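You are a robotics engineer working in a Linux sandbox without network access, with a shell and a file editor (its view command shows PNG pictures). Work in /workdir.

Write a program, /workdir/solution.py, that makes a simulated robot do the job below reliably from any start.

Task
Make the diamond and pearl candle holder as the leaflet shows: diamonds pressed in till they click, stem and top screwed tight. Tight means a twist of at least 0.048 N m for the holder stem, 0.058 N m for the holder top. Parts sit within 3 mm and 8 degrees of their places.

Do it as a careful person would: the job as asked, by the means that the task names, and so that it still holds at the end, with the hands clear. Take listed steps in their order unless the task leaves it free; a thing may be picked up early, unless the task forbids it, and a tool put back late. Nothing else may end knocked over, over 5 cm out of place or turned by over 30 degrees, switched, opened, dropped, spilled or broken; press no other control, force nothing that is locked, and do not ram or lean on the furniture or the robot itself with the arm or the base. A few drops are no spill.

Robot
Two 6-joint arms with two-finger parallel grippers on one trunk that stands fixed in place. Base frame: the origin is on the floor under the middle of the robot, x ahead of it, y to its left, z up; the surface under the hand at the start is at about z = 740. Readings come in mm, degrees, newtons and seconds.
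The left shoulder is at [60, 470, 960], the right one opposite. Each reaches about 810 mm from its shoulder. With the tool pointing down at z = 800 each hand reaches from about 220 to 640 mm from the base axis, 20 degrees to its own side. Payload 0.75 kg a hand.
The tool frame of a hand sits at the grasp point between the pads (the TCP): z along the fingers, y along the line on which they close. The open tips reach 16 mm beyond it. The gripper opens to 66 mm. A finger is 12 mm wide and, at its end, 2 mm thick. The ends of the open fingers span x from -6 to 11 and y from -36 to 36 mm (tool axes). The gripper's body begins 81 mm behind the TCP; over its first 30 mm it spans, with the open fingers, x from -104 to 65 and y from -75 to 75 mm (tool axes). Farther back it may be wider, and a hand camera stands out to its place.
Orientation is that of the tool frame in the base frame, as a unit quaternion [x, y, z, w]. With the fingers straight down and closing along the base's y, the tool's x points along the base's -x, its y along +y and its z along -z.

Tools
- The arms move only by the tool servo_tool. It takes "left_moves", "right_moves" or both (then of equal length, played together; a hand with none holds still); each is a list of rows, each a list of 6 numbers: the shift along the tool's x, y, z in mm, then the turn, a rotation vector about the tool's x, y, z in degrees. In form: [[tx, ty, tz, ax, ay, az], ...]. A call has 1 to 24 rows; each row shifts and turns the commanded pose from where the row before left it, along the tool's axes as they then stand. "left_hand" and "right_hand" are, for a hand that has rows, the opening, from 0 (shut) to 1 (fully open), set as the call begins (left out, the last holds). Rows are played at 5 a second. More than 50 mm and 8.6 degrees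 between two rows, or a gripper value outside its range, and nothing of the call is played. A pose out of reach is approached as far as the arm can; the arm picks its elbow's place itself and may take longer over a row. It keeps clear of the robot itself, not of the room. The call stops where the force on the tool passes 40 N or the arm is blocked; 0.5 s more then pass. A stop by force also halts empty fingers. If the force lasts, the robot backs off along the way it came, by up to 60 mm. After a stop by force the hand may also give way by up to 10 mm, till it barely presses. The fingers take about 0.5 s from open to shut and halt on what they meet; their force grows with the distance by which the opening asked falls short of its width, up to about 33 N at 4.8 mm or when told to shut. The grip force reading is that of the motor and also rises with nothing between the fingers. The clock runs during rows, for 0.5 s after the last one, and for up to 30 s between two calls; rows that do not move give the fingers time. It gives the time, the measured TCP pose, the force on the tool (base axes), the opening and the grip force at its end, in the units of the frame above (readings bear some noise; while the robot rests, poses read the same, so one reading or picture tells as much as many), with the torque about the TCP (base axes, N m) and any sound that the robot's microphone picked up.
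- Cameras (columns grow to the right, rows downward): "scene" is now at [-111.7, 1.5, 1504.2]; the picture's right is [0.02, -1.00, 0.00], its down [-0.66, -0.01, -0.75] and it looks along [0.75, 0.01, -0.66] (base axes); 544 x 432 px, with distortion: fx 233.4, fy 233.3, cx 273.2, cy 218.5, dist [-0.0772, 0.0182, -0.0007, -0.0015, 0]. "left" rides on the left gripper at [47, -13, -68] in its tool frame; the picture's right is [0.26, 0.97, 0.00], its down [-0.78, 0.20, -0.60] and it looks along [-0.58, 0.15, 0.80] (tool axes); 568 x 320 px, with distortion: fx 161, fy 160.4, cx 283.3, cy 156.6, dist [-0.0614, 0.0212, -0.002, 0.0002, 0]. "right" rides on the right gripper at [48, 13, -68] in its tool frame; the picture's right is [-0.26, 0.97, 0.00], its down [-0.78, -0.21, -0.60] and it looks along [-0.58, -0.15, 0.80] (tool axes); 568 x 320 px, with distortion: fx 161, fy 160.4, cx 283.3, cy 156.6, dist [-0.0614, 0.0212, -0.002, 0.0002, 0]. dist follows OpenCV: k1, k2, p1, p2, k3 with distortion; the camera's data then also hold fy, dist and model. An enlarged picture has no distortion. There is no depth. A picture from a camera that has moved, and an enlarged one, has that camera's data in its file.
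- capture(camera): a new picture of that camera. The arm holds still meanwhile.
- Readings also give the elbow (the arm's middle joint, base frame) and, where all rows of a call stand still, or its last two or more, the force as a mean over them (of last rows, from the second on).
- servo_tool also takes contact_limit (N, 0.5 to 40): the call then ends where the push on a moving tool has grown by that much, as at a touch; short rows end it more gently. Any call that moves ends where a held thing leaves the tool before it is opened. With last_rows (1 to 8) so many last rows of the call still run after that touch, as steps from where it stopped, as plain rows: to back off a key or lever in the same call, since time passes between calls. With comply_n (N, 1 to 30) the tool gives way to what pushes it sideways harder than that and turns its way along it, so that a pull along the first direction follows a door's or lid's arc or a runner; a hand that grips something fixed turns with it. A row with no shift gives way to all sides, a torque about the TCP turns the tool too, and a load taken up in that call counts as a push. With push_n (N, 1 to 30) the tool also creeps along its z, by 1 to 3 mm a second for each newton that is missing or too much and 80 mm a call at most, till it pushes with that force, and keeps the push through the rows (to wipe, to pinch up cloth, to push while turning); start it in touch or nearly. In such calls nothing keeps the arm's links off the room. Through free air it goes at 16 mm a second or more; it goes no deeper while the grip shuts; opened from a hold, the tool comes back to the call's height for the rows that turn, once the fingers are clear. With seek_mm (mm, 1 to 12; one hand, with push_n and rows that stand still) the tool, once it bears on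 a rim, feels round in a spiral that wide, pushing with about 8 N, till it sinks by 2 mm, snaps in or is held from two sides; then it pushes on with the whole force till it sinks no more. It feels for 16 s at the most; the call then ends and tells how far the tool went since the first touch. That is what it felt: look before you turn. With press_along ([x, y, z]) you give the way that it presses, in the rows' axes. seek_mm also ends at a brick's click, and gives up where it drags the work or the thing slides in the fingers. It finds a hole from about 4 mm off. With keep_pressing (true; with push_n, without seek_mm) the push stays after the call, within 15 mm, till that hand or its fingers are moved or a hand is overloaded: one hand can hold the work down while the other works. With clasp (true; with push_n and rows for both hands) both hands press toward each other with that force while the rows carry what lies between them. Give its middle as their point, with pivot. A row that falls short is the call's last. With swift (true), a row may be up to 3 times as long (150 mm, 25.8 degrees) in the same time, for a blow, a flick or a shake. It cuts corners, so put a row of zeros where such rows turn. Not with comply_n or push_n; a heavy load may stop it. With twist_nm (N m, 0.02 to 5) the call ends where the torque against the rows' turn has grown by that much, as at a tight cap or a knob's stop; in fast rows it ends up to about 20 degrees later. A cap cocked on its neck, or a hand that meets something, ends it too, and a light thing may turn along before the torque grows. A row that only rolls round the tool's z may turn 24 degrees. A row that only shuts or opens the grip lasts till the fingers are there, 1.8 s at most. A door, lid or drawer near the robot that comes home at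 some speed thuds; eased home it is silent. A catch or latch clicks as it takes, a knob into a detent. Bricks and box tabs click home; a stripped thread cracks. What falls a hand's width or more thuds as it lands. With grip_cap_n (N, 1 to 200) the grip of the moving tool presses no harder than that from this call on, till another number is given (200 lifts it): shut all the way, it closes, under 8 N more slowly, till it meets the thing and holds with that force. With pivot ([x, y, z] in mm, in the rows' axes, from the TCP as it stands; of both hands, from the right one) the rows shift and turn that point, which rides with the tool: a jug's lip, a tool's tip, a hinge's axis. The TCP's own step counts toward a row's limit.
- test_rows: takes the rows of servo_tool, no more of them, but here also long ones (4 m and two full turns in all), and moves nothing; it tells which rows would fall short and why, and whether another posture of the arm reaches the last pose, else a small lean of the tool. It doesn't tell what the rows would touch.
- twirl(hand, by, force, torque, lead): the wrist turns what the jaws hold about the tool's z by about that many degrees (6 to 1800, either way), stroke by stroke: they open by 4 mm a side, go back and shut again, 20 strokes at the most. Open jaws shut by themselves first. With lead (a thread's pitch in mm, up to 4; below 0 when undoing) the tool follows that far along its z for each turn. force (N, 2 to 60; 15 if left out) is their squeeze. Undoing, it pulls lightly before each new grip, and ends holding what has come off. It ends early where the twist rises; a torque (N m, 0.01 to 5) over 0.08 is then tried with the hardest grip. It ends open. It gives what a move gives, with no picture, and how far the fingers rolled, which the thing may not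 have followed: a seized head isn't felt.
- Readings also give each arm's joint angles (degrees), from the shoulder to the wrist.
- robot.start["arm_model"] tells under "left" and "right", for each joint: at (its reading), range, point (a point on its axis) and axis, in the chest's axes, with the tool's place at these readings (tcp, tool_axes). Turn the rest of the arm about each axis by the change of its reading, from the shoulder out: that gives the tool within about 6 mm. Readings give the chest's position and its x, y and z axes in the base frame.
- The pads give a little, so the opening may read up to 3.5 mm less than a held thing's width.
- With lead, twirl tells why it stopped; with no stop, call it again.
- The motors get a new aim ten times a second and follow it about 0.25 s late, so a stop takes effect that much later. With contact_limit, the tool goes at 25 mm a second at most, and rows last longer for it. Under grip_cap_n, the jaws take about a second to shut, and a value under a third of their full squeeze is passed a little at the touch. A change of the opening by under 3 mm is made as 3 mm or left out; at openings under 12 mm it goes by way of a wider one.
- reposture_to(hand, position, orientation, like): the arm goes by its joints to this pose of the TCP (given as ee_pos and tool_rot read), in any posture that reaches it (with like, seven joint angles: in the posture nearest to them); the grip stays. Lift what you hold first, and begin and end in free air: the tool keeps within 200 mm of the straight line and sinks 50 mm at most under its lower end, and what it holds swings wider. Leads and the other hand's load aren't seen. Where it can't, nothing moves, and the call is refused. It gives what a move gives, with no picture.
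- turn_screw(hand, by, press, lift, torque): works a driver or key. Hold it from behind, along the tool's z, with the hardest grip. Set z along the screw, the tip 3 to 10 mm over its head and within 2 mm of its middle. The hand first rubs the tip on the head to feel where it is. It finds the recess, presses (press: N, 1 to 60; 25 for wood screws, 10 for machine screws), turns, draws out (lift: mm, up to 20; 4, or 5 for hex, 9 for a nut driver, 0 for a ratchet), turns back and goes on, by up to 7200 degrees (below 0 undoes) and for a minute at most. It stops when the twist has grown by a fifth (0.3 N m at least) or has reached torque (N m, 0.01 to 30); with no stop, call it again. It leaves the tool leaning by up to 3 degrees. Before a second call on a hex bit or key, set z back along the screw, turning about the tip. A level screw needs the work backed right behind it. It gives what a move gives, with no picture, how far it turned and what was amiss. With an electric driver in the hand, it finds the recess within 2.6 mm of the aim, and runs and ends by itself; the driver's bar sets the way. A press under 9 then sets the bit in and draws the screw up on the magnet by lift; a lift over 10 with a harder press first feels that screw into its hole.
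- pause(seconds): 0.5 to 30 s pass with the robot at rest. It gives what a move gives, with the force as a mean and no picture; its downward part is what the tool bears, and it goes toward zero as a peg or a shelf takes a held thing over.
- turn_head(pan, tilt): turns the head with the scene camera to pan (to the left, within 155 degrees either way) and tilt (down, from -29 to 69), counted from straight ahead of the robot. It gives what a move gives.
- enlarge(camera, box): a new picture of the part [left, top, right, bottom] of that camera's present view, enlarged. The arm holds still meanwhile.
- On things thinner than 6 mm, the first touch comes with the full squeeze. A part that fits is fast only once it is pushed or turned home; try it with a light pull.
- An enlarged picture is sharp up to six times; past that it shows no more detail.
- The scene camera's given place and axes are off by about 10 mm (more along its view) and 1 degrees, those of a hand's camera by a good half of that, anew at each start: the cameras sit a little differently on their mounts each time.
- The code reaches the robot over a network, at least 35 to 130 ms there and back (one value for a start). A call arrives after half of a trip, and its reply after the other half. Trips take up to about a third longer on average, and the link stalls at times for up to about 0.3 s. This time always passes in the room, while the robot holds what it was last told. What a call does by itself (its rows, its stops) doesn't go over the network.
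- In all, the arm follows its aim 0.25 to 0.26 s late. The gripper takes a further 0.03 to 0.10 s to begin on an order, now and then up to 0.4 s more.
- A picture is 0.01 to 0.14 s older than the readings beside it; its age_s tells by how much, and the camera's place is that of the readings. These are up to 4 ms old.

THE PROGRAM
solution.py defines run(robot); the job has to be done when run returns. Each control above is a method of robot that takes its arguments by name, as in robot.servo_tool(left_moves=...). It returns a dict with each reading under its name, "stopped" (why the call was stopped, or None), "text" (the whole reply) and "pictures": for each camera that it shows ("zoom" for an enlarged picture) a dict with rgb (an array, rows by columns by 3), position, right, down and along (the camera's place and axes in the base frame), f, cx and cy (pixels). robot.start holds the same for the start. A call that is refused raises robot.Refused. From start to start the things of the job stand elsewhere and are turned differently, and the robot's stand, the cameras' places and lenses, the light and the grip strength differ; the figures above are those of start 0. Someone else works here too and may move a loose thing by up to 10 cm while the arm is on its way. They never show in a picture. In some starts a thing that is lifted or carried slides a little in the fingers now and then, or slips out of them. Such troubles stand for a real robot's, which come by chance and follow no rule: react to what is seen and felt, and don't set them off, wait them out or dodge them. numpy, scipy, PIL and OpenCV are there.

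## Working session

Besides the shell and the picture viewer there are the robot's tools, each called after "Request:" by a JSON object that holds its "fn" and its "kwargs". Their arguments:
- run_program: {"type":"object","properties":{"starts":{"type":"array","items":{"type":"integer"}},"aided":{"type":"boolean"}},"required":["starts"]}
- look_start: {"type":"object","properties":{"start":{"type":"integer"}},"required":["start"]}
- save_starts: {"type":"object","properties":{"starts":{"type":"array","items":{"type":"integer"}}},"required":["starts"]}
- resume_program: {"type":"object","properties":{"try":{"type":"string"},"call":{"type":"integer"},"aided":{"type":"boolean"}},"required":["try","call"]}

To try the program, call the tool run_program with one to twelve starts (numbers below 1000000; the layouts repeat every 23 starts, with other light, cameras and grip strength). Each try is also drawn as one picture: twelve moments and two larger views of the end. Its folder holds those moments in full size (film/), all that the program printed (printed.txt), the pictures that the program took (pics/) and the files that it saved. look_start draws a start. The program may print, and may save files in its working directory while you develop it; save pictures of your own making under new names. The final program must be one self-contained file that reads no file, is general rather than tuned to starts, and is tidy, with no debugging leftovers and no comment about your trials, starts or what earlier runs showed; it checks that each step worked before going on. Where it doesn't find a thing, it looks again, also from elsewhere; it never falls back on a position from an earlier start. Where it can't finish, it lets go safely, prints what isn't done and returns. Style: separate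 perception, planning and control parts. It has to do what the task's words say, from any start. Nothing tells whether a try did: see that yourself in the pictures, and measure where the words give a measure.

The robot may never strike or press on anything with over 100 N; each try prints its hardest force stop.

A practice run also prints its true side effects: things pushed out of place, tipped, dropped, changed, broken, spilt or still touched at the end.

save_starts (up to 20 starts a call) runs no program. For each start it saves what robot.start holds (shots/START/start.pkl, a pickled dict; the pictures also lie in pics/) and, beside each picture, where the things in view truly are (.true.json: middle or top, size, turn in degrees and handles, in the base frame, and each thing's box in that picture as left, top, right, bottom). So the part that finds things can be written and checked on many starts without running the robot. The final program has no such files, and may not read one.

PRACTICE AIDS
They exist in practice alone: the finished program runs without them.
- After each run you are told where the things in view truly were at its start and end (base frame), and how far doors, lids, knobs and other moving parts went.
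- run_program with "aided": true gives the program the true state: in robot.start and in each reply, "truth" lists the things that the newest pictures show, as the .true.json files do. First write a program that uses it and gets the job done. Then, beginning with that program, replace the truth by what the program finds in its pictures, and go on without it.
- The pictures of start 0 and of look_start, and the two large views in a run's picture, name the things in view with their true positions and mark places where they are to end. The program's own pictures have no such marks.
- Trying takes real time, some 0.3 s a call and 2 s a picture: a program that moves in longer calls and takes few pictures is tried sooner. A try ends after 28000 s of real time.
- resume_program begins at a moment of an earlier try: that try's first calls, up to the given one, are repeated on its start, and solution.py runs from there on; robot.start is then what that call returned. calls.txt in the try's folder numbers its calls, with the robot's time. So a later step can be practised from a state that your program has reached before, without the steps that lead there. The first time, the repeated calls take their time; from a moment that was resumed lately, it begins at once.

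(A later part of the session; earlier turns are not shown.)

```bash
cd /workdir; ls -la src dev; wc -l src/*
```

```text
dev:
total 232
drwxr-xr-x 2 agent agent 4096 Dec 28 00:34 .
drwxr-xr-x 9 agent agent 4096 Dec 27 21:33 ..
-rw-r--r-- 1 agent agent  934 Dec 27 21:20 cam.py
-rw-r--r-- 1 agent agent 1087 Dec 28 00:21 data.py
-rw-r--r-- 1 agent agent 1206 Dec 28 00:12 devlib.py
-rw-r--r-- 1 agent agent 1187 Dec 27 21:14 e1.py
-rw-r--r-- 1 agent agent 2902 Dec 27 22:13 e10.py
-rw-r--r-- 1 agent agent 1094 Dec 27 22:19 e11.py
-rw-r--r-- 1 agent agent 1720 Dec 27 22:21 e12.py
-rw-r--r-- 1 agent agent  910 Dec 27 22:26 e13.py
-rw-r--r-- 1 agent agent 1012 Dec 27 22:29 e14.py
-rw-r--r-- 1 agent agent 1369 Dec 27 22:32 e15.py
-rw-r--r-- 1 agent agent 2205 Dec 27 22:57 e16.py
-rw-r--r-- 1 agent agent 1683 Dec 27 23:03 e17.py
-rw-r--r-- 1 agent agent 1444 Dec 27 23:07 e18.py
-rw-r--r-- 1 agent agent 2456 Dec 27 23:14 e19.py
-rw-r--r-- 1 agent agent 1250 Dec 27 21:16 e2.py
-rw-r--r-- 1 agent agent  419 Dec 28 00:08 e20.py
-rw-r--r-- 1 agent agent 2030 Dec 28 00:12 e21.py
-rw-r--r-- 1 agent agent 1172 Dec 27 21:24 e3.py
-rw-r--r-- 1 agent agent 2031 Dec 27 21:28 e4.py
-rw-r--r-- 1 agent agent 1270 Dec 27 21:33 e5.py
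-rw-r--r-- 1 agent agent  897 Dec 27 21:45 e6.py
-rw-r--r-- 1 agent agent 2639 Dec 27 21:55 e7.py
-rw-r--r-- 1 agent agent 1304 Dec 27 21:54 e8.py
-rw-r--r-- 1 agent agent 1674 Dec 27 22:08 e9.py
-rw-r--r-- 1 agent agent 8555 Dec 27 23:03 ex.py
-rw-r--r-- 1 agent agent 1489 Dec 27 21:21 fit2.py
-rw-r--r-- 1 agent agent 1723 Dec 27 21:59 fit3.py
-rw-r--r-- 1 agent agent 1633 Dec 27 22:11 fit4.py
-rw-r--r-- 1 agent agent 2216 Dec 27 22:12 fit5.py
-rw-r--r-- 1 agent agent 3304 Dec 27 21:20 fitcal.py
-rw-r--r-- 1 agent agent 1315 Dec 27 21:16 kin.py
-rw-r--r-- 1 agent agent 6063 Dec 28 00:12 lib.py
-rwxr-xr-x 1 agent agent   85 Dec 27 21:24 mk.sh
-rw-r--r-- 1 agent agent 2349 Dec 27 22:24 servo.py
-rw-r--r-- 1 agent agent 1339 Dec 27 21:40 t1.py
-rw-r--r-- 1 agent agent  563 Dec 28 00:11 t10.py
-rw-r--r-- 1 agent agent  305 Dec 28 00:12 t11.py
-rw-r--r-- 1 agent agent 1616 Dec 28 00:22 t12.py
-rw-r--r-- 1 agent agent 1386 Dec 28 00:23 t13.py
-rw-r--r-- 1 agent agent 1487 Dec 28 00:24 t14.py
-rw-r--r-- 1 agent agent 1772 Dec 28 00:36 t15.py
-rw-r--r-- 1 agent agent 2097 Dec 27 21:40 t2.py
-rw-r--r-- 1 agent agent  605 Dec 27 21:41 t3.py
-rw-r--r-- 1 agent agent 2199 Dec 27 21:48 t4.py
-rw-r--r-- 1 agent agent  963 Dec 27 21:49 t5.py
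-rw-r--r-- 1 agent agent  328 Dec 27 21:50 t6.py
-rw-r--r-- 1 agent agent  916 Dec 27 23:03 t7.py
-rw-r--r-- 1 agent agent 1734 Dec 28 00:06 t8.py
-rw-r--r-- 1 agent agent  697 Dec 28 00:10 t9.py
-rw-r--r-- 1 agent agent  609 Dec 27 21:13 tile.py
-rwxr-xr-x 1 agent agent  197 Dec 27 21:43 xb.sh
-rw-r--r-- 1 agent agent 2795 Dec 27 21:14 xlib.py
-rwxr-xr-x 1 agent agent  202 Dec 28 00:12 yb.sh

src:
total 132
drwxr-xr-x 2 agent agent  4096 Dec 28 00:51 .
drwxr-xr-x 9 agent agent  4096 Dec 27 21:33 ..
-rw-r--r-- 1 agent agent   298 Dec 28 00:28 00_head.py
-rw-r--r-- 1 agent agent  8400 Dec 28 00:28 10_geometry.py
-rw-r--r-- 1 agent agent  2166 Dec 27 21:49 15_hand.py
-rw-r--r-- 1 agent agent 17646 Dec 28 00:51 20_vision.py
-rw-r--r-- 1 agent agent  8352 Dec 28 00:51 22_parts.py
-rw-r--r-- 1 agent agent  6394 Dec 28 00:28 25_calibration.py
-rw-r--r-- 1 agent agent  9589 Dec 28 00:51 30_survey.py
-rw-r--r-- 1 agent agent  6082 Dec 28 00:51 35_closeups.py
-rw-r--r-- 1 agent agent  4840 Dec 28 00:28 40_routes.py
-rw-r--r-- 1 agent agent  9535 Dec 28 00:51 45_grasps.py
-rw-r--r-- 1 agent agent  8680 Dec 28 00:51 50_arm.py
-rw-r--r-- 1 agent agent  8777 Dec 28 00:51 60_rig.py
   15 src/00_head.py
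  220 src/10_geometry.py
   54 src/15_hand.py
  388 src/20_vision.py
  208 src/22_parts.py
  140 src/25_calibration.py
  172 src/30_survey.py
  113 src/35_closeups.py
  105 src/40_routes.py
  194 src/45_grasps.py
  173 src/50_arm.py
  165 src/60_rig.py
 1947 total
```

```bash
cd /workdir; cat src/00_head.py src/10_geometry.py src/15_hand.py
```

```text
"""Assembles the diamond and pearl candle holder."""

import math
from dataclasses import dataclass, field, replace
from functools import cached_property, lru_cache

import cv2
import numpy as np
from scipy.spatial.transform import Rotation

TABLE = 740.0
CHEST = 960.0
SIDES = ("left", "right")


# ======================================================================================
# Geometry
# ======================================================================================

X, Y, Z = np.eye(3)
DOWNWARD = np.diag([-1.0, 1.0, -1.0])  # the tool pointing down, its camera on the robot's side


def unit(v):
    v = np.asarray(v, float)
    return v / np.maximum(np.linalg.norm(v, axis=-1, keepdims=True), 1e-12)


def rotation(vector):
    """Rotation matrix of a rotation vector in degrees."""
    return cv2.Rodrigues(np.radians(np.asarray(vector, float)))[0]


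def rotation_vector(matrix):
    """Rotation vector in degrees of a rotation matrix."""
    return Rotation.from_matrix(matrix).as_rotvec(degrees=True)


def angle_between(a, b):
    return math.degrees(math.acos(np.clip(unit(a) @ unit(b), -1, 1)))


def wrap(angle, period=360.0):
    return (angle + period / 2) % period - period / 2


def heading(azimuth, tilt=90.0):
    """Unit vector that leans from the vertical by `tilt` toward `azimuth`."""
    a, t = math.radians(azimuth), math.radians(tilt)
    return np.array([math.cos(a) * math.sin(t), math.sin(a) * math.sin(t), math.cos(t)])


def azimuth_of(v):
    return math.degrees(math.atan2(v[1], v[0]))


def pose(orientation=None, position=(0, 0, 0)):
    T = np.eye(4)
    if orientation is not None:
        T[:3, :3] = orientation
    T[:3, 3] = position
    return T


def inverse(T):
    return pose(T[:3, :3].T, -T[:3, :3].T @ T[:3, 3])


def transform(T, points):
    return np.asarray(points, float) @ T[:3, :3].T + T[:3, 3]


def shifted(T, shift):
    return pose(T[:3, :3], T[:3, 3] + shift)


def turn_onto(a, b):
    """The shortest rotation that takes direction a to direction b."""
    axis = np.cross(a, b)
    if np.linalg.norm(axis) < 1e-9:
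        axis = np.cross(a, X if abs(a[0]) < 0.9 else Y)
    return rotation(unit(axis) * angle_between(a, b))


def axis_pose(position, axis=Z):
    """Pose of a body of revolution."""
    return pose(turn_onto(Z, axis), position)


def flat_pose(x, y, yaw):
    """Pose of a thing whose origin lies on the table."""
    return pose(rotation([0, 0, yaw]), (x, y, TABLE))


def blend(A, B, share):
    turn = rotation_vector(A[:3, :3].T @ B[:3, :3])
    return pose(A[:3, :3] @ rotation(turn * share), A[:3, 3] + (B[:3, 3] - A[:3, 3]) * share)


def circle(radius, height=0.0, count=32, centre=(0.0, 0.0)):
    a = np.arange(count) * 2 * np.pi / count
    return np.c_[centre[0] + radius * np.cos(a), centre[1] + radius * np.sin(a), np.full(count, height)]


def lathe(profile, count=32, centre=(0.0, 0.0)):
    """Corner points of a convex body of revolution given as (radius, height) pairs."""
    return np.vstack([circle(r, h, count, centre) for r, h in profile])


def box(xs, ys, zs):
    return np.array([[x, y, z] for x in xs for y in ys for z in zs], float)


@dataclass
class Solid:
    """A box, or with `round` a cylinder about its z axis, given by half its sizes and a padding."""

    T: np.ndarray
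    half: tuple
    round: bool = False
    padding: float = 0.0
    bore: float = -math.inf

    def distance(self, points):
        local = np.abs((points - self.T[:3, 3]) @ self.T[:3, :3])
        if self.round:
            radius = np.hypot(local[:, 0], local[:, 1])
            excess = np.stack([np.maximum(radius - self.half[0], self.bore - radius), local[:, 2] - self.half[2]])
        else:
            excess = (local - self.half).T
        return np.sqrt((np.maximum(excess, 0) ** 2).sum(0)) + np.minimum(excess.max(0), 0) - self.padding

    def moved(self, T, padding=0.0):
        return replace(self, T=T @ self.T, padding=self.padding + padding)

    def spheres(self):
        """Spheres (x, y, z, radius) along the surface of a cylinder."""
        radius, _, height = self.half
        levels = np.linspace(-height, height, 2 + int(height / 8))
        points = transform(self.T, lathe([(radius, z) for z in levels], 8 if radius < 12 else 20))
        return np.c_[points, np.full(len(points), self.padding)]


def rod(radius, low, high, rounding=0.0, bore=-math.inf, centre=(0.0, 0.0)):
    """An upright cylinder with rounded edges."""
    half = (radius - rounding, radius - rounding, (high - low) / 2 - rounding)
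    return Solid(pose(position=(*centre, (low + high) / 2)), half, True, rounding, bore)


def read_pose(reply, side):
    return pose(Rotation.from_quat(reply[side + "_tool_rot"]).as_matrix(), reply[side + "_ee_pos"])


class Kinematics:
    """A six-joint arm with a spherical wrist; joint angles in degrees."""

    JOINTS = [0, 1, 3, 4, 5, 6]

    def __init__(self, model, chest):
        point = np.array(model["point"])[self.JOINTS] + chest
        axis = np.array(model["axis"])[self.JOINTS]
        at = np.array(model["at"])[self.JOINTS]
        self.limits = np.array(model["range"])[self.JOINTS]
        self.shoulder = point[1]
        upper, fore = point[2] - point[1], point[4] - point[2]
        hand = np.array(model["tcp"]) + chest - point[4]
        self.upper, self.fore, self.hand = (float(np.linalg.norm(v)) for v in (upper, fore, hand))
        self.bend = at[2] - angle_between(upper, fore)
        self.signs = np.sign([axis[0] @ Z, 1, 1, axis[3] @ fore, 1, axis[5] @ hand])

    def chain(self, q):
        """Elbow, wrist and tool pose."""
        a = q * self.signs
        waist = rotation([0, 0, a[0]])
        elbow = self.shoulder + self.upper * heading(a[0], a[1] + self.bend)
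        wrist = elbow + self.fore * heading(a[0], a[1] + a[2])
        R = waist @ rotation([0, a[1] + a[2], 0]) @ rotation([0, 0, a[3]])
        R = R @ rotation([0, a[4], 0]) @ rotation([0, 0, a[5]])
        return elbow, wrist, pose(R, wrist + self.hand * R[:, 2])

    def forward(self, q):
        return self.chain(q)[2]

    def stretch(self, T):
        """Distance from the shoulder to the wrist."""
        return float(np.linalg.norm(T[:3, 3] - self.hand * T[:3, 2] - self.shoulder))

    def solve(self, T, near=None):
        """Joint angles for a tool pose, or None. Of the two wrist postures the one closer to `near`."""
        w = T[:3, 3] - self.hand * T[:3, 2] - self.shoulder
        d = float(np.linalg.norm(w))
        if not 150 < d < self.upper + self.fore - 0.5:
            return None
        at_shoulder = math.degrees(math.acos((d * d + self.upper**2 - self.fore**2) / (2 * d * self.upper)))
        at_wrist = math.degrees(math.acos((d * d + self.fore**2 - self.upper**2) / (2 * d * self.fore)))
        waist, slope = azimuth_of(w), math.degrees(math.acos(w[2] / d))
        lift, fore = slope - at_shoulder - self.bend, slope + at_wrist
        M = (rotation([0, 0, waist]) @ rotation([0, fore, 0])).T @ T[:3, :3]
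        pitch = math.degrees(math.acos(np.clip(M[2, 2], -1, 1)))
        roll, spin = azimuth_of(M[:2, 2]), azimuth_of((-M[2, 0], M[2, 1]))
        options = [
            np.array([waist, lift, fore - lift, wrap(roll + flip), sign * pitch, wrap(spin + flip)]) * self.signs
            for sign, flip in ((1, 0), (-1, 180))
        ]
        return min(options, key=lambda q: abs(q[3] - (0 if near is None else near[3])))

    def margin(self, q):
        """Degrees left to the nearest joint limit."""
        return float(np.minimum(q - self.limits[:, 0], self.limits[:, 1] - q).min())

    def torques(self, q, force, point):
        """Torques in N m with which the joints exert a force at a point that rides with the tool."""
        local = transform(inverse(self.forward(q)), point)
        moved = np.array([transform(self.forward(q + 0.01 * e), local) for e in np.eye(6)])
        return np.degrees((moved - point) @ force / 0.01) / 1000

    def loads(self, q):
        """Rough gravity torques on the joints, N m."""
        elbow, wrist, T = self.chain(q)
        out = heading(q[0] * self.signs[0])
        hand = 0.55 * wrist + 0.45 * T[:3, 3]
        masses = [(0.8, (self.shoulder + elbow) / 2), (0.9, (elbow + wrist) / 2), (0.9, hand)]
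        moment = np.cross(hand - wrist, -Z) * 0.9
        fore = unit(wrist - elbow)
        pitch_axis = rotation(fore * q[3] * self.signs[3]) @ np.cross(Z, out)
        return 0.0098 * np.array([
            0,
            sum(m * (c - self.shoulder) @ out for m, c in masses),
            sum(m * (c - elbow) @ out for m, c in masses[1:]),
            moment @ fore * self.signs[3],
            moment @ pitch_axis,
            0,
        ])


# ======================================================================================
# The hand's own shape, in its tool frame
# ======================================================================================

OPENING = 66.0
TIP = 15.7
PAD_MIDDLE = 3.5
# Cross sections of a finger: z, its span in x, and its span outward from half the opening.
FINGER = np.array([
    (-81.0, -22.0, 22.0, 6.0, 28.0),
    (-60.0, -28.0, 28.0, 6.0, 30.0),
    (-45.0, -23.0, 24.0, 6.0, 27.0),
    (-22.0, -14.3, 16.3, 3.8, 18.3),
    (TIP, -0.75, 9.2, -0.1, 1.65),
])


def finger_section(z):
    return [np.interp(z, FINGER[:, 0], FINGER[:, k]) for k in (1, 2, 3, 4)]


def finger_distance(points, gap):
    """Approximate signed distance of points from the nearer finger."""
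    x, y, z = points[..., 0], np.abs(points[..., 1]) - gap / 2, points[..., 2]
    low, high, inner, outer = finger_section(z)
    excess = np.stack([0.95 * np.maximum(low - x, x - high), np.maximum(inner - y, 0.94 * (y - outer)),
                       np.maximum(z - TIP, FINGER[0, 0] - z)])
    return np.linalg.norm(np.maximum(excess, 0), axis=0) + np.minimum(excess.max(0), 0)


def finger_ends(gap):
    """The two fingers' wedge-shaped ends as convex solids."""
    end = np.vstack([box(s[1:3], s[3:5] + gap / 2, s[:1]) for s in FINGER[-2:]])
    return [end, end * [1, -1, 1]]


@lru_cache(maxsize=64)
def hand_spheres(side, gap):
    """Spheres (x, y, z, radius) that stand for the hand in collision tests."""
    points = []
    for z in (TIP, 12, 8, 4, 0, -5, -10, -16, -23, -30, -40, -50, -60, -70):
        low, high, inner, outer = finger_section(z)
        points.append(box(np.linspace(low, high, 3 if z > -20 else 4), (gap / 2 + inner, gap / 2 + outer), (z,)))
    finger = np.vstack(points)
    groups = [
        (np.vstack([finger, finger * [1, -1, 1]]), 0.0),
        (box((-12, 12), (-62, -31, 0, 31, 62), (-98,)), 19.0),
        (box((56,), (-15 if side == "left" else 15,), (-82,)), 22.0),
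        (box((-80, -50), (0,), (-114,)), 32.0),
        (box((0,), (0,), (-135, -170, -205)), 48.0),
    ]
    return np.vstack([np.c_[p, np.full(len(p), r)] for p, r in groups])
```

```bash
cd /workdir; cat src/20_vision.py
```

```text
# ======================================================================================
# Perception: pictures and the fitting of shapes to their edges
# ======================================================================================


class View:
    """One picture with its lens and the pose `T` of its camera (x right, y down, z ahead)."""

    def __init__(self, picture, camera, tool=None, joints=None, gap=None):
        self.camera, self.tool, self.joints, self.gap = camera, tool, joints, gap
        self.rgb = np.asarray(picture["rgb"])
        self.height, self.width = self.rgb.shape[:2]
        self.focal = np.array([picture["f"], picture.get("fy", picture["f"])], float)
        self.centre = np.array([picture["cx"], picture["cy"]], float)
        self.distortion = np.array(picture.get("dist", np.zeros(5)), float)
        axes = np.array([picture["right"], picture["down"], picture["along"]], float).T
        self.stated = pose(Rotation.from_matrix(axes).as_matrix(), picture["position"])
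        self.T = self.stated
        self.turn = np.eye(4)  # of the picture's axes from the camera's, where it has been redrawn
        self.hand = None

    @cached_property
    def gray(self):
        return cv2.cvtColor(self.rgb, cv2.COLOR_RGB2GRAY).astype(np.float32)

    @cached_property
    def gradient(self):
        """The slope of the brightness, or where that is steeper of the pink and purple hue."""
        slopes = []
        for layer in (self.gray, self.rgb @ np.float32([0.3, -0.6, 0.3])):
            smooth = cv2.GaussianBlur(layer, (0, 0), 0.9)
            slopes.append(np.dstack([cv2.Sobel(smooth, cv2.CV_32F, *d, scale=1 / 8) for d in ((1, 0), (0, 1))]))
        light, hue = ((slope**2).sum(2, keepdims=True) for slope in slopes)
        return np.where(hue > np.maximum(light, 2.0), slopes[1], slopes[0])

    @cached_property
    def grain(self):
        """Size of the gradients that noise alone makes."""
        return max(float(np.percentile(np.linalg.norm(self.gradient, axis=2), 35)), 0.25)

    @cached_property
    def sharpness(self):
        """By how many grains an edge is steeper than its surroundings; small for shadows."""
        broad = cv2.GaussianBlur(self.gradient, (0, 0), 2.5)
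        return (np.linalg.norm(self.gradient, axis=2) - 1.15 * np.linalg.norm(broad, axis=2)) / self.grain

    @property
    def eye(self):
        return self.T[:3, 3]

    def project(self, points, T=None):
        T = self.T if T is None else T
        v = (np.asarray(points, float) - T[:3, 3]) @ T[:3, :3]
        depth = np.maximum(v[..., 2], 1.0)
        x, y = np.clip(v[..., 0] / depth, -3, 3), np.clip(v[..., 1] / depth, -3, 3)
        k1, k2, p1, p2, _ = self.distortion
        r = x * x + y * y
        k = 1 + k1 * r + k2 * r * r
        u = x * k + 2 * p1 * x * y + p2 * (r + 2 * x * x)
        w = y * k + p1 * (r + 2 * y * y) + 2 * p2 * x * y
        return np.stack([u, w], -1) * self.focal + self.centre

    def ray(self, pixel):
        """Direction in the base frame of a pixel of an enlarged picture."""
        flat = (np.asarray(pixel, float) - self.centre) / self.focal
        return unit(np.concatenate([flat, np.ones_like(flat[..., :1])], -1) @ self.T[:3, :3].T)

    def on_plane(self, pixel, height):
        ray = self.ray(pixel)
        return self.eye + ray * ((height - self.eye[2]) / ray[..., 2])[..., None]

    def scale(self, point):
        """Pixels per millimetre at a point."""
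        return self.focal[0] / max((point - self.eye) @ self.T[:3, 2], 1.0)

    def contains(self, pixels, border=3):
        u, v = pixels[..., 0], pixels[..., 1]
        return (u >= border) & (v >= border) & (u < self.width - border) & (v < self.height - border)

    def covered(self, points, margin=1.0, behind=True):
        """Which points the camera's own hand hides; with `behind`, also those that have it as backdrop."""
        if self.hand is None:
            return np.zeros(len(points), bool)
        eye, ends = transform(inverse(self.hand), self.eye), transform(inverse(self.hand), points)
        length = np.linalg.norm(ends - eye, axis=1)
        reach = np.full(len(ends), 125.0) if behind else np.minimum(length - 2 * margin - 1, 125.0)
        along = 25 + (reach[:, None] - 25) * np.linspace(0, 1, 40)
        samples = eye + unit(ends - eye)[:, None] * along[..., None]
        return finger_distance(samples, self.gap).min(1) < margin


def sample(image, pixels):
    """Image values at an array of fractional pixel positions."""
    flat = pixels.reshape(-1, pixels.shape[-2], 2).astype(np.float32)
    parts = [cv2.remap(image, flat[i:i + 30000], None, cv2.INTER_LINEAR) for i in range(0, len(flat), 30000)]
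    return np.concatenate(parts).reshape(pixels.shape[:-1] + image.shape[2:])


def blobs(mask, least):
    """The pixels (column, row) of each connected part of a mask that has at least so many, largest first."""
    count, labels, stats, _ = cv2.connectedComponentsWithStats(mask.astype(np.uint8))
    found = []
    for k in sorted(range(1, count), key=lambda k: -stats[k, 4]):
        left, top, width, height, area = stats[k]
        if area >= least:
            found.append(np.argwhere(labels[top:top + height, left:left + width] == k)[:, ::-1] + [left, top])
    return found


def disc(radius):
    size = 2 * int(round(radius)) + 1
    return cv2.getStructuringElement(cv2.MORPH_ELLIPSE, (size, size))


def opened(mask, radius):
    return cv2.morphologyEx(mask.astype(np.uint8), cv2.MORPH_OPEN, disc(radius)) > 0


def closed(mask, radius):
    return cv2.morphologyEx(mask.astype(np.uint8), cv2.MORPH_CLOSE, disc(radius)) > 0


def hull(view, points):
    return cv2.convexHull(np.rint(view.project(points)).astype(np.int32))


def silhouette(view, points):
    return cv2.fillConvexPoly(np.zeros((view.height, view.width), np.uint8), hull(view, points), 1) > 0


@dataclass
class Rim:
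    """A circular edge about a body's z axis, seen from above (`face` 1), below (-1) or both (0)."""

    radius: float
    height: float
    face: int = 0
    centre: tuple = (0.0, 0.0)
    contrast: int = 0


@dataclass
class Shape:
    """What a thing looks like: the outline of some convex solids and some rims inside it."""

    solids: list
    rims: list = field(default_factory=list)
    contrast: int = 0  # 1 where the outside is known to be the brighter side, -1 the darker
    spacing: float = 1.2

    def contour(self, view, T):
        """Edge points in the body's frame, their pixels, outward normals in the picture and contrasts."""
        eye = transform(inverse(T), view.eye)
        ahead = unit(-eye)
        plane = turn_onto(Z, ahead)[:, :2]

        def flatten(points):
            d = points - eye
            return 1000 * (d @ plane) / np.maximum(d @ ahead, 1.0)[:, None]

        hulls = []
        for corners in self.solids:
            flat = flatten(corners)
            order = cv2.convexHull(flat.astype(np.float32), returnPoints=False)[:, 0]
            hulls.append((corners[order], flat[order]))
        depths = [np.linalg.norm(corners.mean(0) - eye) for corners in self.solids]
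        points, tangents, contrast = [], [], []
        for i, (corners, _) in enumerate(hulls):
            sides = np.roll(corners, -1, 0) - corners
            ends = np.cumsum(np.linalg.norm(sides, axis=1))
            at = np.arange(self.spacing / 2, ends[-1], self.spacing)
            k = np.searchsorted(ends, at)
            P = corners[k] + sides[k] - unit(sides[k]) * (ends[k] - at)[:, None]
            keep = np.ones(len(P), bool)
            for j, (_, flat) in enumerate(hulls):
                if depths[j] < depths[i]:
                    keep &= ~inside_convex(flat, flatten(P))
            points.append(P[keep])
            tangents.append(unit(sides[k])[keep])
            contrast.append(np.full(keep.sum(), self.contrast))
        for rim in self.rims:
            above = 1 if eye[2] > rim.height else -1
            if rim.face * above >= 0:
                P = circle(rim.radius, rim.height, int(2 * np.pi * rim.radius / self.spacing), rim.centre)
                points.append(P)
                tangents.append(-above * unit(np.cross(Z, P - [*rim.centre, rim.height])))
                contrast.append(np.full(len(P), rim.contrast))
        points, tangents, contrast = np.vstack(points), np.vstack(tangents), np.concatenate(contrast)
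        pixels = view.project(transform(T, points))
        along = unit(view.project(transform(T, points + 0.1 * tangents)) - pixels)
        return Contour(points, pixels, np.c_[along[:, 1], -along[:, 0]], contrast)


def inside_convex(polygon, points):
    sides = np.roll(polygon, -1, 0) - polygon
    d = points[:, None] - polygon
    return (sides[:, 0] * d[..., 1] - sides[:, 1] * d[..., 0] > 0).all(1)


@dataclass
class Contour:
    points: np.ndarray
    pixels: np.ndarray
    normals: np.ndarray
    contrast: np.ndarray

    def __len__(self):
        return len(self.points)

    def where(self, keep):
        return Contour(self.points[keep], self.pixels[keep], self.normals[keep], self.contrast[keep])


def visible_contour(view, shape, T, hidden=None):
    contour = shape.contour(view, T)
    points = transform(T, contour.points)
    keep = view.contains(contour.pixels) & ~(hidden or View.covered)(view, points)
    return contour.where(keep)


def edge_strength(view, pixels, normals, contrast):
    """How clearly the picture changes across the given normals, in units of its grain."""
    g = sample(view.gradient, pixels)
    across = g[..., 0] * normals[..., 0] + g[..., 1] * normals[..., 1]
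    along = g[..., 0] * normals[..., 1] - g[..., 1] * normals[..., 0]
    across = np.where(contrast == 0, np.abs(across), across * contrast)
    return np.maximum(across - 1.2 * np.abs(along), 0) / view.grain


def saturate(strength, half=4.0):
    return strength**2 / (strength**2 + half**2)


def nearest_edges(view, contour, reach):
    """For each contour point the distance in pixels to the likeliest edge, and a weight for it."""
    step = max(0.5, reach / 24)
    offsets = np.arange(-reach - step, reach + 1.5 * step, step)
    pixels = contour.pixels[:, None] + offsets[:, None] * contour.normals[:, None]
    s = edge_strength(view, pixels, contour.normals[:, None], contour.contrast[:, None])
    s *= view.contains(pixels, 2)
    low, mid, high = s[:, :-2], s[:, 1:-1], s[:, 2:]
    merit = np.log1p(mid / 2) * ((mid >= low) & (mid > high)) * np.exp(-0.7 * (offsets[1:-1] / reach) ** 2)
    k, i = merit.argmax(1), np.arange(len(s))
    a, b, c = low[i, k], mid[i, k], high[i, k]
    distance = offsets[k + 1] + step * np.clip(0.5 * (a - c) / np.minimum(a - 2 * b + c, -1e-6), -1, 1)
    return distance, saturate(b) * (merit[i, k] > 0)


def nudged(T, step):
    """A pose turned about its origin (degrees, base axes) and shifted."""
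    return pose(rotation(step[:3]) @ T[:3, :3], T[:3, 3] + step[3:])


def difference(T, origin):
    """The step that `nudged` needs to take `origin` to `T`."""
    return np.r_[rotation_vector(T[:3, :3] @ origin[:3, :3].T), T[:3, 3] - origin[:3, 3]]


@dataclass
class Fit:
    T: np.ndarray
    support: float  # share of the visible contour that lies on an edge
    information: np.ndarray
    count: int

    @property
    def merit(self):
        """Grows with each edge point that is explained and falls with each that is missing."""
        return (self.support - 0.3) * self.count


LOOSE = (5, 5, 5, 20, 20, 20)


def fit_shape(views, shape, T, doubt, reaches=(3, 2, 1.2, 0.8), hidden=None, prior=None):
    """Moves a shape onto the edges in some views.

    `doubt` tells how far it may stray from `prior` (or `T`): a covariance, or the spreads of three angles
    and three distances, in base axes. `reaches` are the search distances, in mm, of the successive rounds.
    """
    prior = T if prior is None else prior
    doubt = np.asarray(doubt, float)
    stiffness = np.linalg.inv(doubt if doubt.ndim == 2 else np.diag(doubt**2))
    for reach in reaches:
        found = [edge_equations(view, shape, T, reach, hidden) for view in views]
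        if not any(found):
            return Fit(T, 0.0, np.zeros((6, 6)), 0)
        J, gap, clarity, tolerance, precision = map(np.concatenate, zip(*filter(None, found)))
        offset, step = difference(T, prior), np.zeros(6)
        for widen in (3, 2, 1.4, 1, 1):
            w = clarity * precision / (1 + ((gap - J @ step) / (widen * tolerance)) ** 2) ** 2
            information = (J.T * w) @ J
            step = np.linalg.solve(information + stiffness, (J.T * w) @ gap - stiffness @ offset)
        T = nudged(T, step)
    return Fit(T, float(np.mean(clarity * (np.abs(gap - J @ step) < 1.5 * tolerance))), information, len(gap))


def edge_equations(view, shape, T, reach, hidden):
    """For each contour point: how it moves with the pose, how far its edge lies, and what that is worth."""
    contour = visible_contour(view, shape, T, hidden)
    if len(contour) < 6:
        return None
    points = transform(T, contour.points)
    scale = view.scale(points.mean(0))
    gap, clarity = nearest_edges(view, contour, max(reach * scale, 2.0))
    slope = np.stack([((view.project(points + 0.05 * e) - contour.pixels) * contour.normals).sum(1) / 0.05
                      for e in (X, Y, Z)], 1)
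    J = np.c_[np.radians(np.cross(points - T[:3, 3], slope)), slope]
    tolerance = max(reach * scale / 3, 0.6)
    precision = 1 / max(0.25 * scale, 0.5, tolerance) ** 2
    return J, gap, clarity, np.full(len(gap), tolerance), np.full(len(gap), precision)


def locate(view, shape, T, doubt, finest, hidden=None):
    """Like `fit_shape` for a pose that is only roughly known: tries several starts and keeps the best."""
    values, vectors = np.linalg.eigh(doubt[3:, 3:])
    spread = math.sqrt(values.sum())
    starts = [np.zeros(6)]
    if spread > 3 * finest:
        for k in (1, 2):
            step = doubt[:, 3:] @ vectors[:, k] / math.sqrt(values[k])
            starts += [step * share for share in (-1.5, -0.7, 0.7, 1.5)]
    reaches = [finest * k for k in (16, 10, 6, 3.5) if finest * k < 4 * spread] + [2 * finest, 1.3 * finest, finest]
    fits = [fit_shape([view], shape, nudged(T, step), 9 * doubt, reaches, hidden, T) for step in starts]
    return max(fits, key=lambda fit: fit.support * min(fit.count, 60))


class EdgeMap:
    """A reduced picture that tells, for each of some directions, how near an edge of that direction runs."""

    DIRECTIONS = 12

    def __init__(self, view, shrink):
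        self.view, self.shrink = view, shrink
        dx, dy = (np.clip(10 * view.gradient[..., k] / view.grain, -3e4, 3e4).astype(np.int16) for k in (0, 1))
        rows, columns = np.nonzero((cv2.Canny(dx, dy, 22, 35, L2gradient=True) > 0) & (view.sharpness > 1.5))
        gradient = view.gradient[rows, columns]
        maps = np.zeros((self.DIRECTIONS, int(view.height * shrink) + 2, int(view.width * shrink) + 2), np.float32)
        at = self.direction(gradient), *self.cells(np.c_[rows, columns]).T
        np.maximum.at(maps, at, saturate(view.sharpness[rows, columns], 3.0))
        maps = np.maximum(maps, 0.8 * np.maximum(np.roll(maps, 1, 0), np.roll(maps, -1, 0)))
        for layer in maps:
            near = cv2.dilate(layer, np.ones((3, 3)))
            layer[:] = np.maximum.reduce([layer, 0.85 * near, 0.45 * cv2.dilate(near, disc(1))])
        self.maps = maps - 0.1 - cv2.blur(maps.mean(0), (7, 7))
        for end in finger_ends(view.gap) if view.hand is not None else ():
            self.erase(cv2.dilate(silhouette(view, transform(view.hand, end)).astype(np.uint8), disc(3)))

    def direction(self, normals):
        return np.rint(np.arctan2(normals[:, 1], normals[:, 0]) / np.pi * self.DIRECTIONS).astype(int) % self.DIRECTIONS

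    def cells(self, pixels):
        return np.rint(pixels * self.shrink).astype(int)

    def erase(self, mask):
        """Makes some pixels count neither for nor against a match."""
        rows, columns = self.cells(np.argwhere(mask)).T
        self.maps[:, rows, columns] = 0

    def scores(self, contour, moves):
        """The mean match of a contour after each of some moves, in pixels."""
        moves = self.cells(moves)
        low, size = moves.min(0), np.ptp(moves, axis=0) + 1
        corners = self.cells(contour.pixels) + low
        total = np.zeros(size[::-1], np.float32)
        for (x, y), direction in zip(corners.tolist(), self.direction(contour.normals).tolist()):
            left, top = max(-x, 0), max(-y, 0)
            patch = self.maps[direction, y + top:max(y + size[1], 0), x + left:max(x + size[0], 0)]
            total[top:top + patch.shape[0], left:left + patch.shape[1]] += patch
        return total[moves[:, 1] - low[1], moves[:, 0] - low[0]] / max(len(contour), 1)


def match_shape(edge_maps, shape, poses, shifts):
    """For each pose the shift, out of many, that suits the edges best: (score, share, pose), best first."""
    found, moves = [], {}
    for T in poses:
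        total, count = np.zeros(len(shifts), np.float32), 0
        for edges in edge_maps:
            view, key = edges.view, (edges, *T[:3, 3].round(-1))
            if key not in moves:
                moves[key] = view.project(T[:3, 3] + shifts) - view.project(T[:3, 3])
            contour = shape.contour(view, T)
            total += edges.scores(contour.where(slice(None, None, len(contour) // 120 + 1)), moves[key]) * len(contour)
            count += len(contour)
        found.append((float(total.max()), float(total.max()) / count, shifted(T, shifts[total.argmax()])))
    return sorted(found, key=lambda match: -match[0])
```

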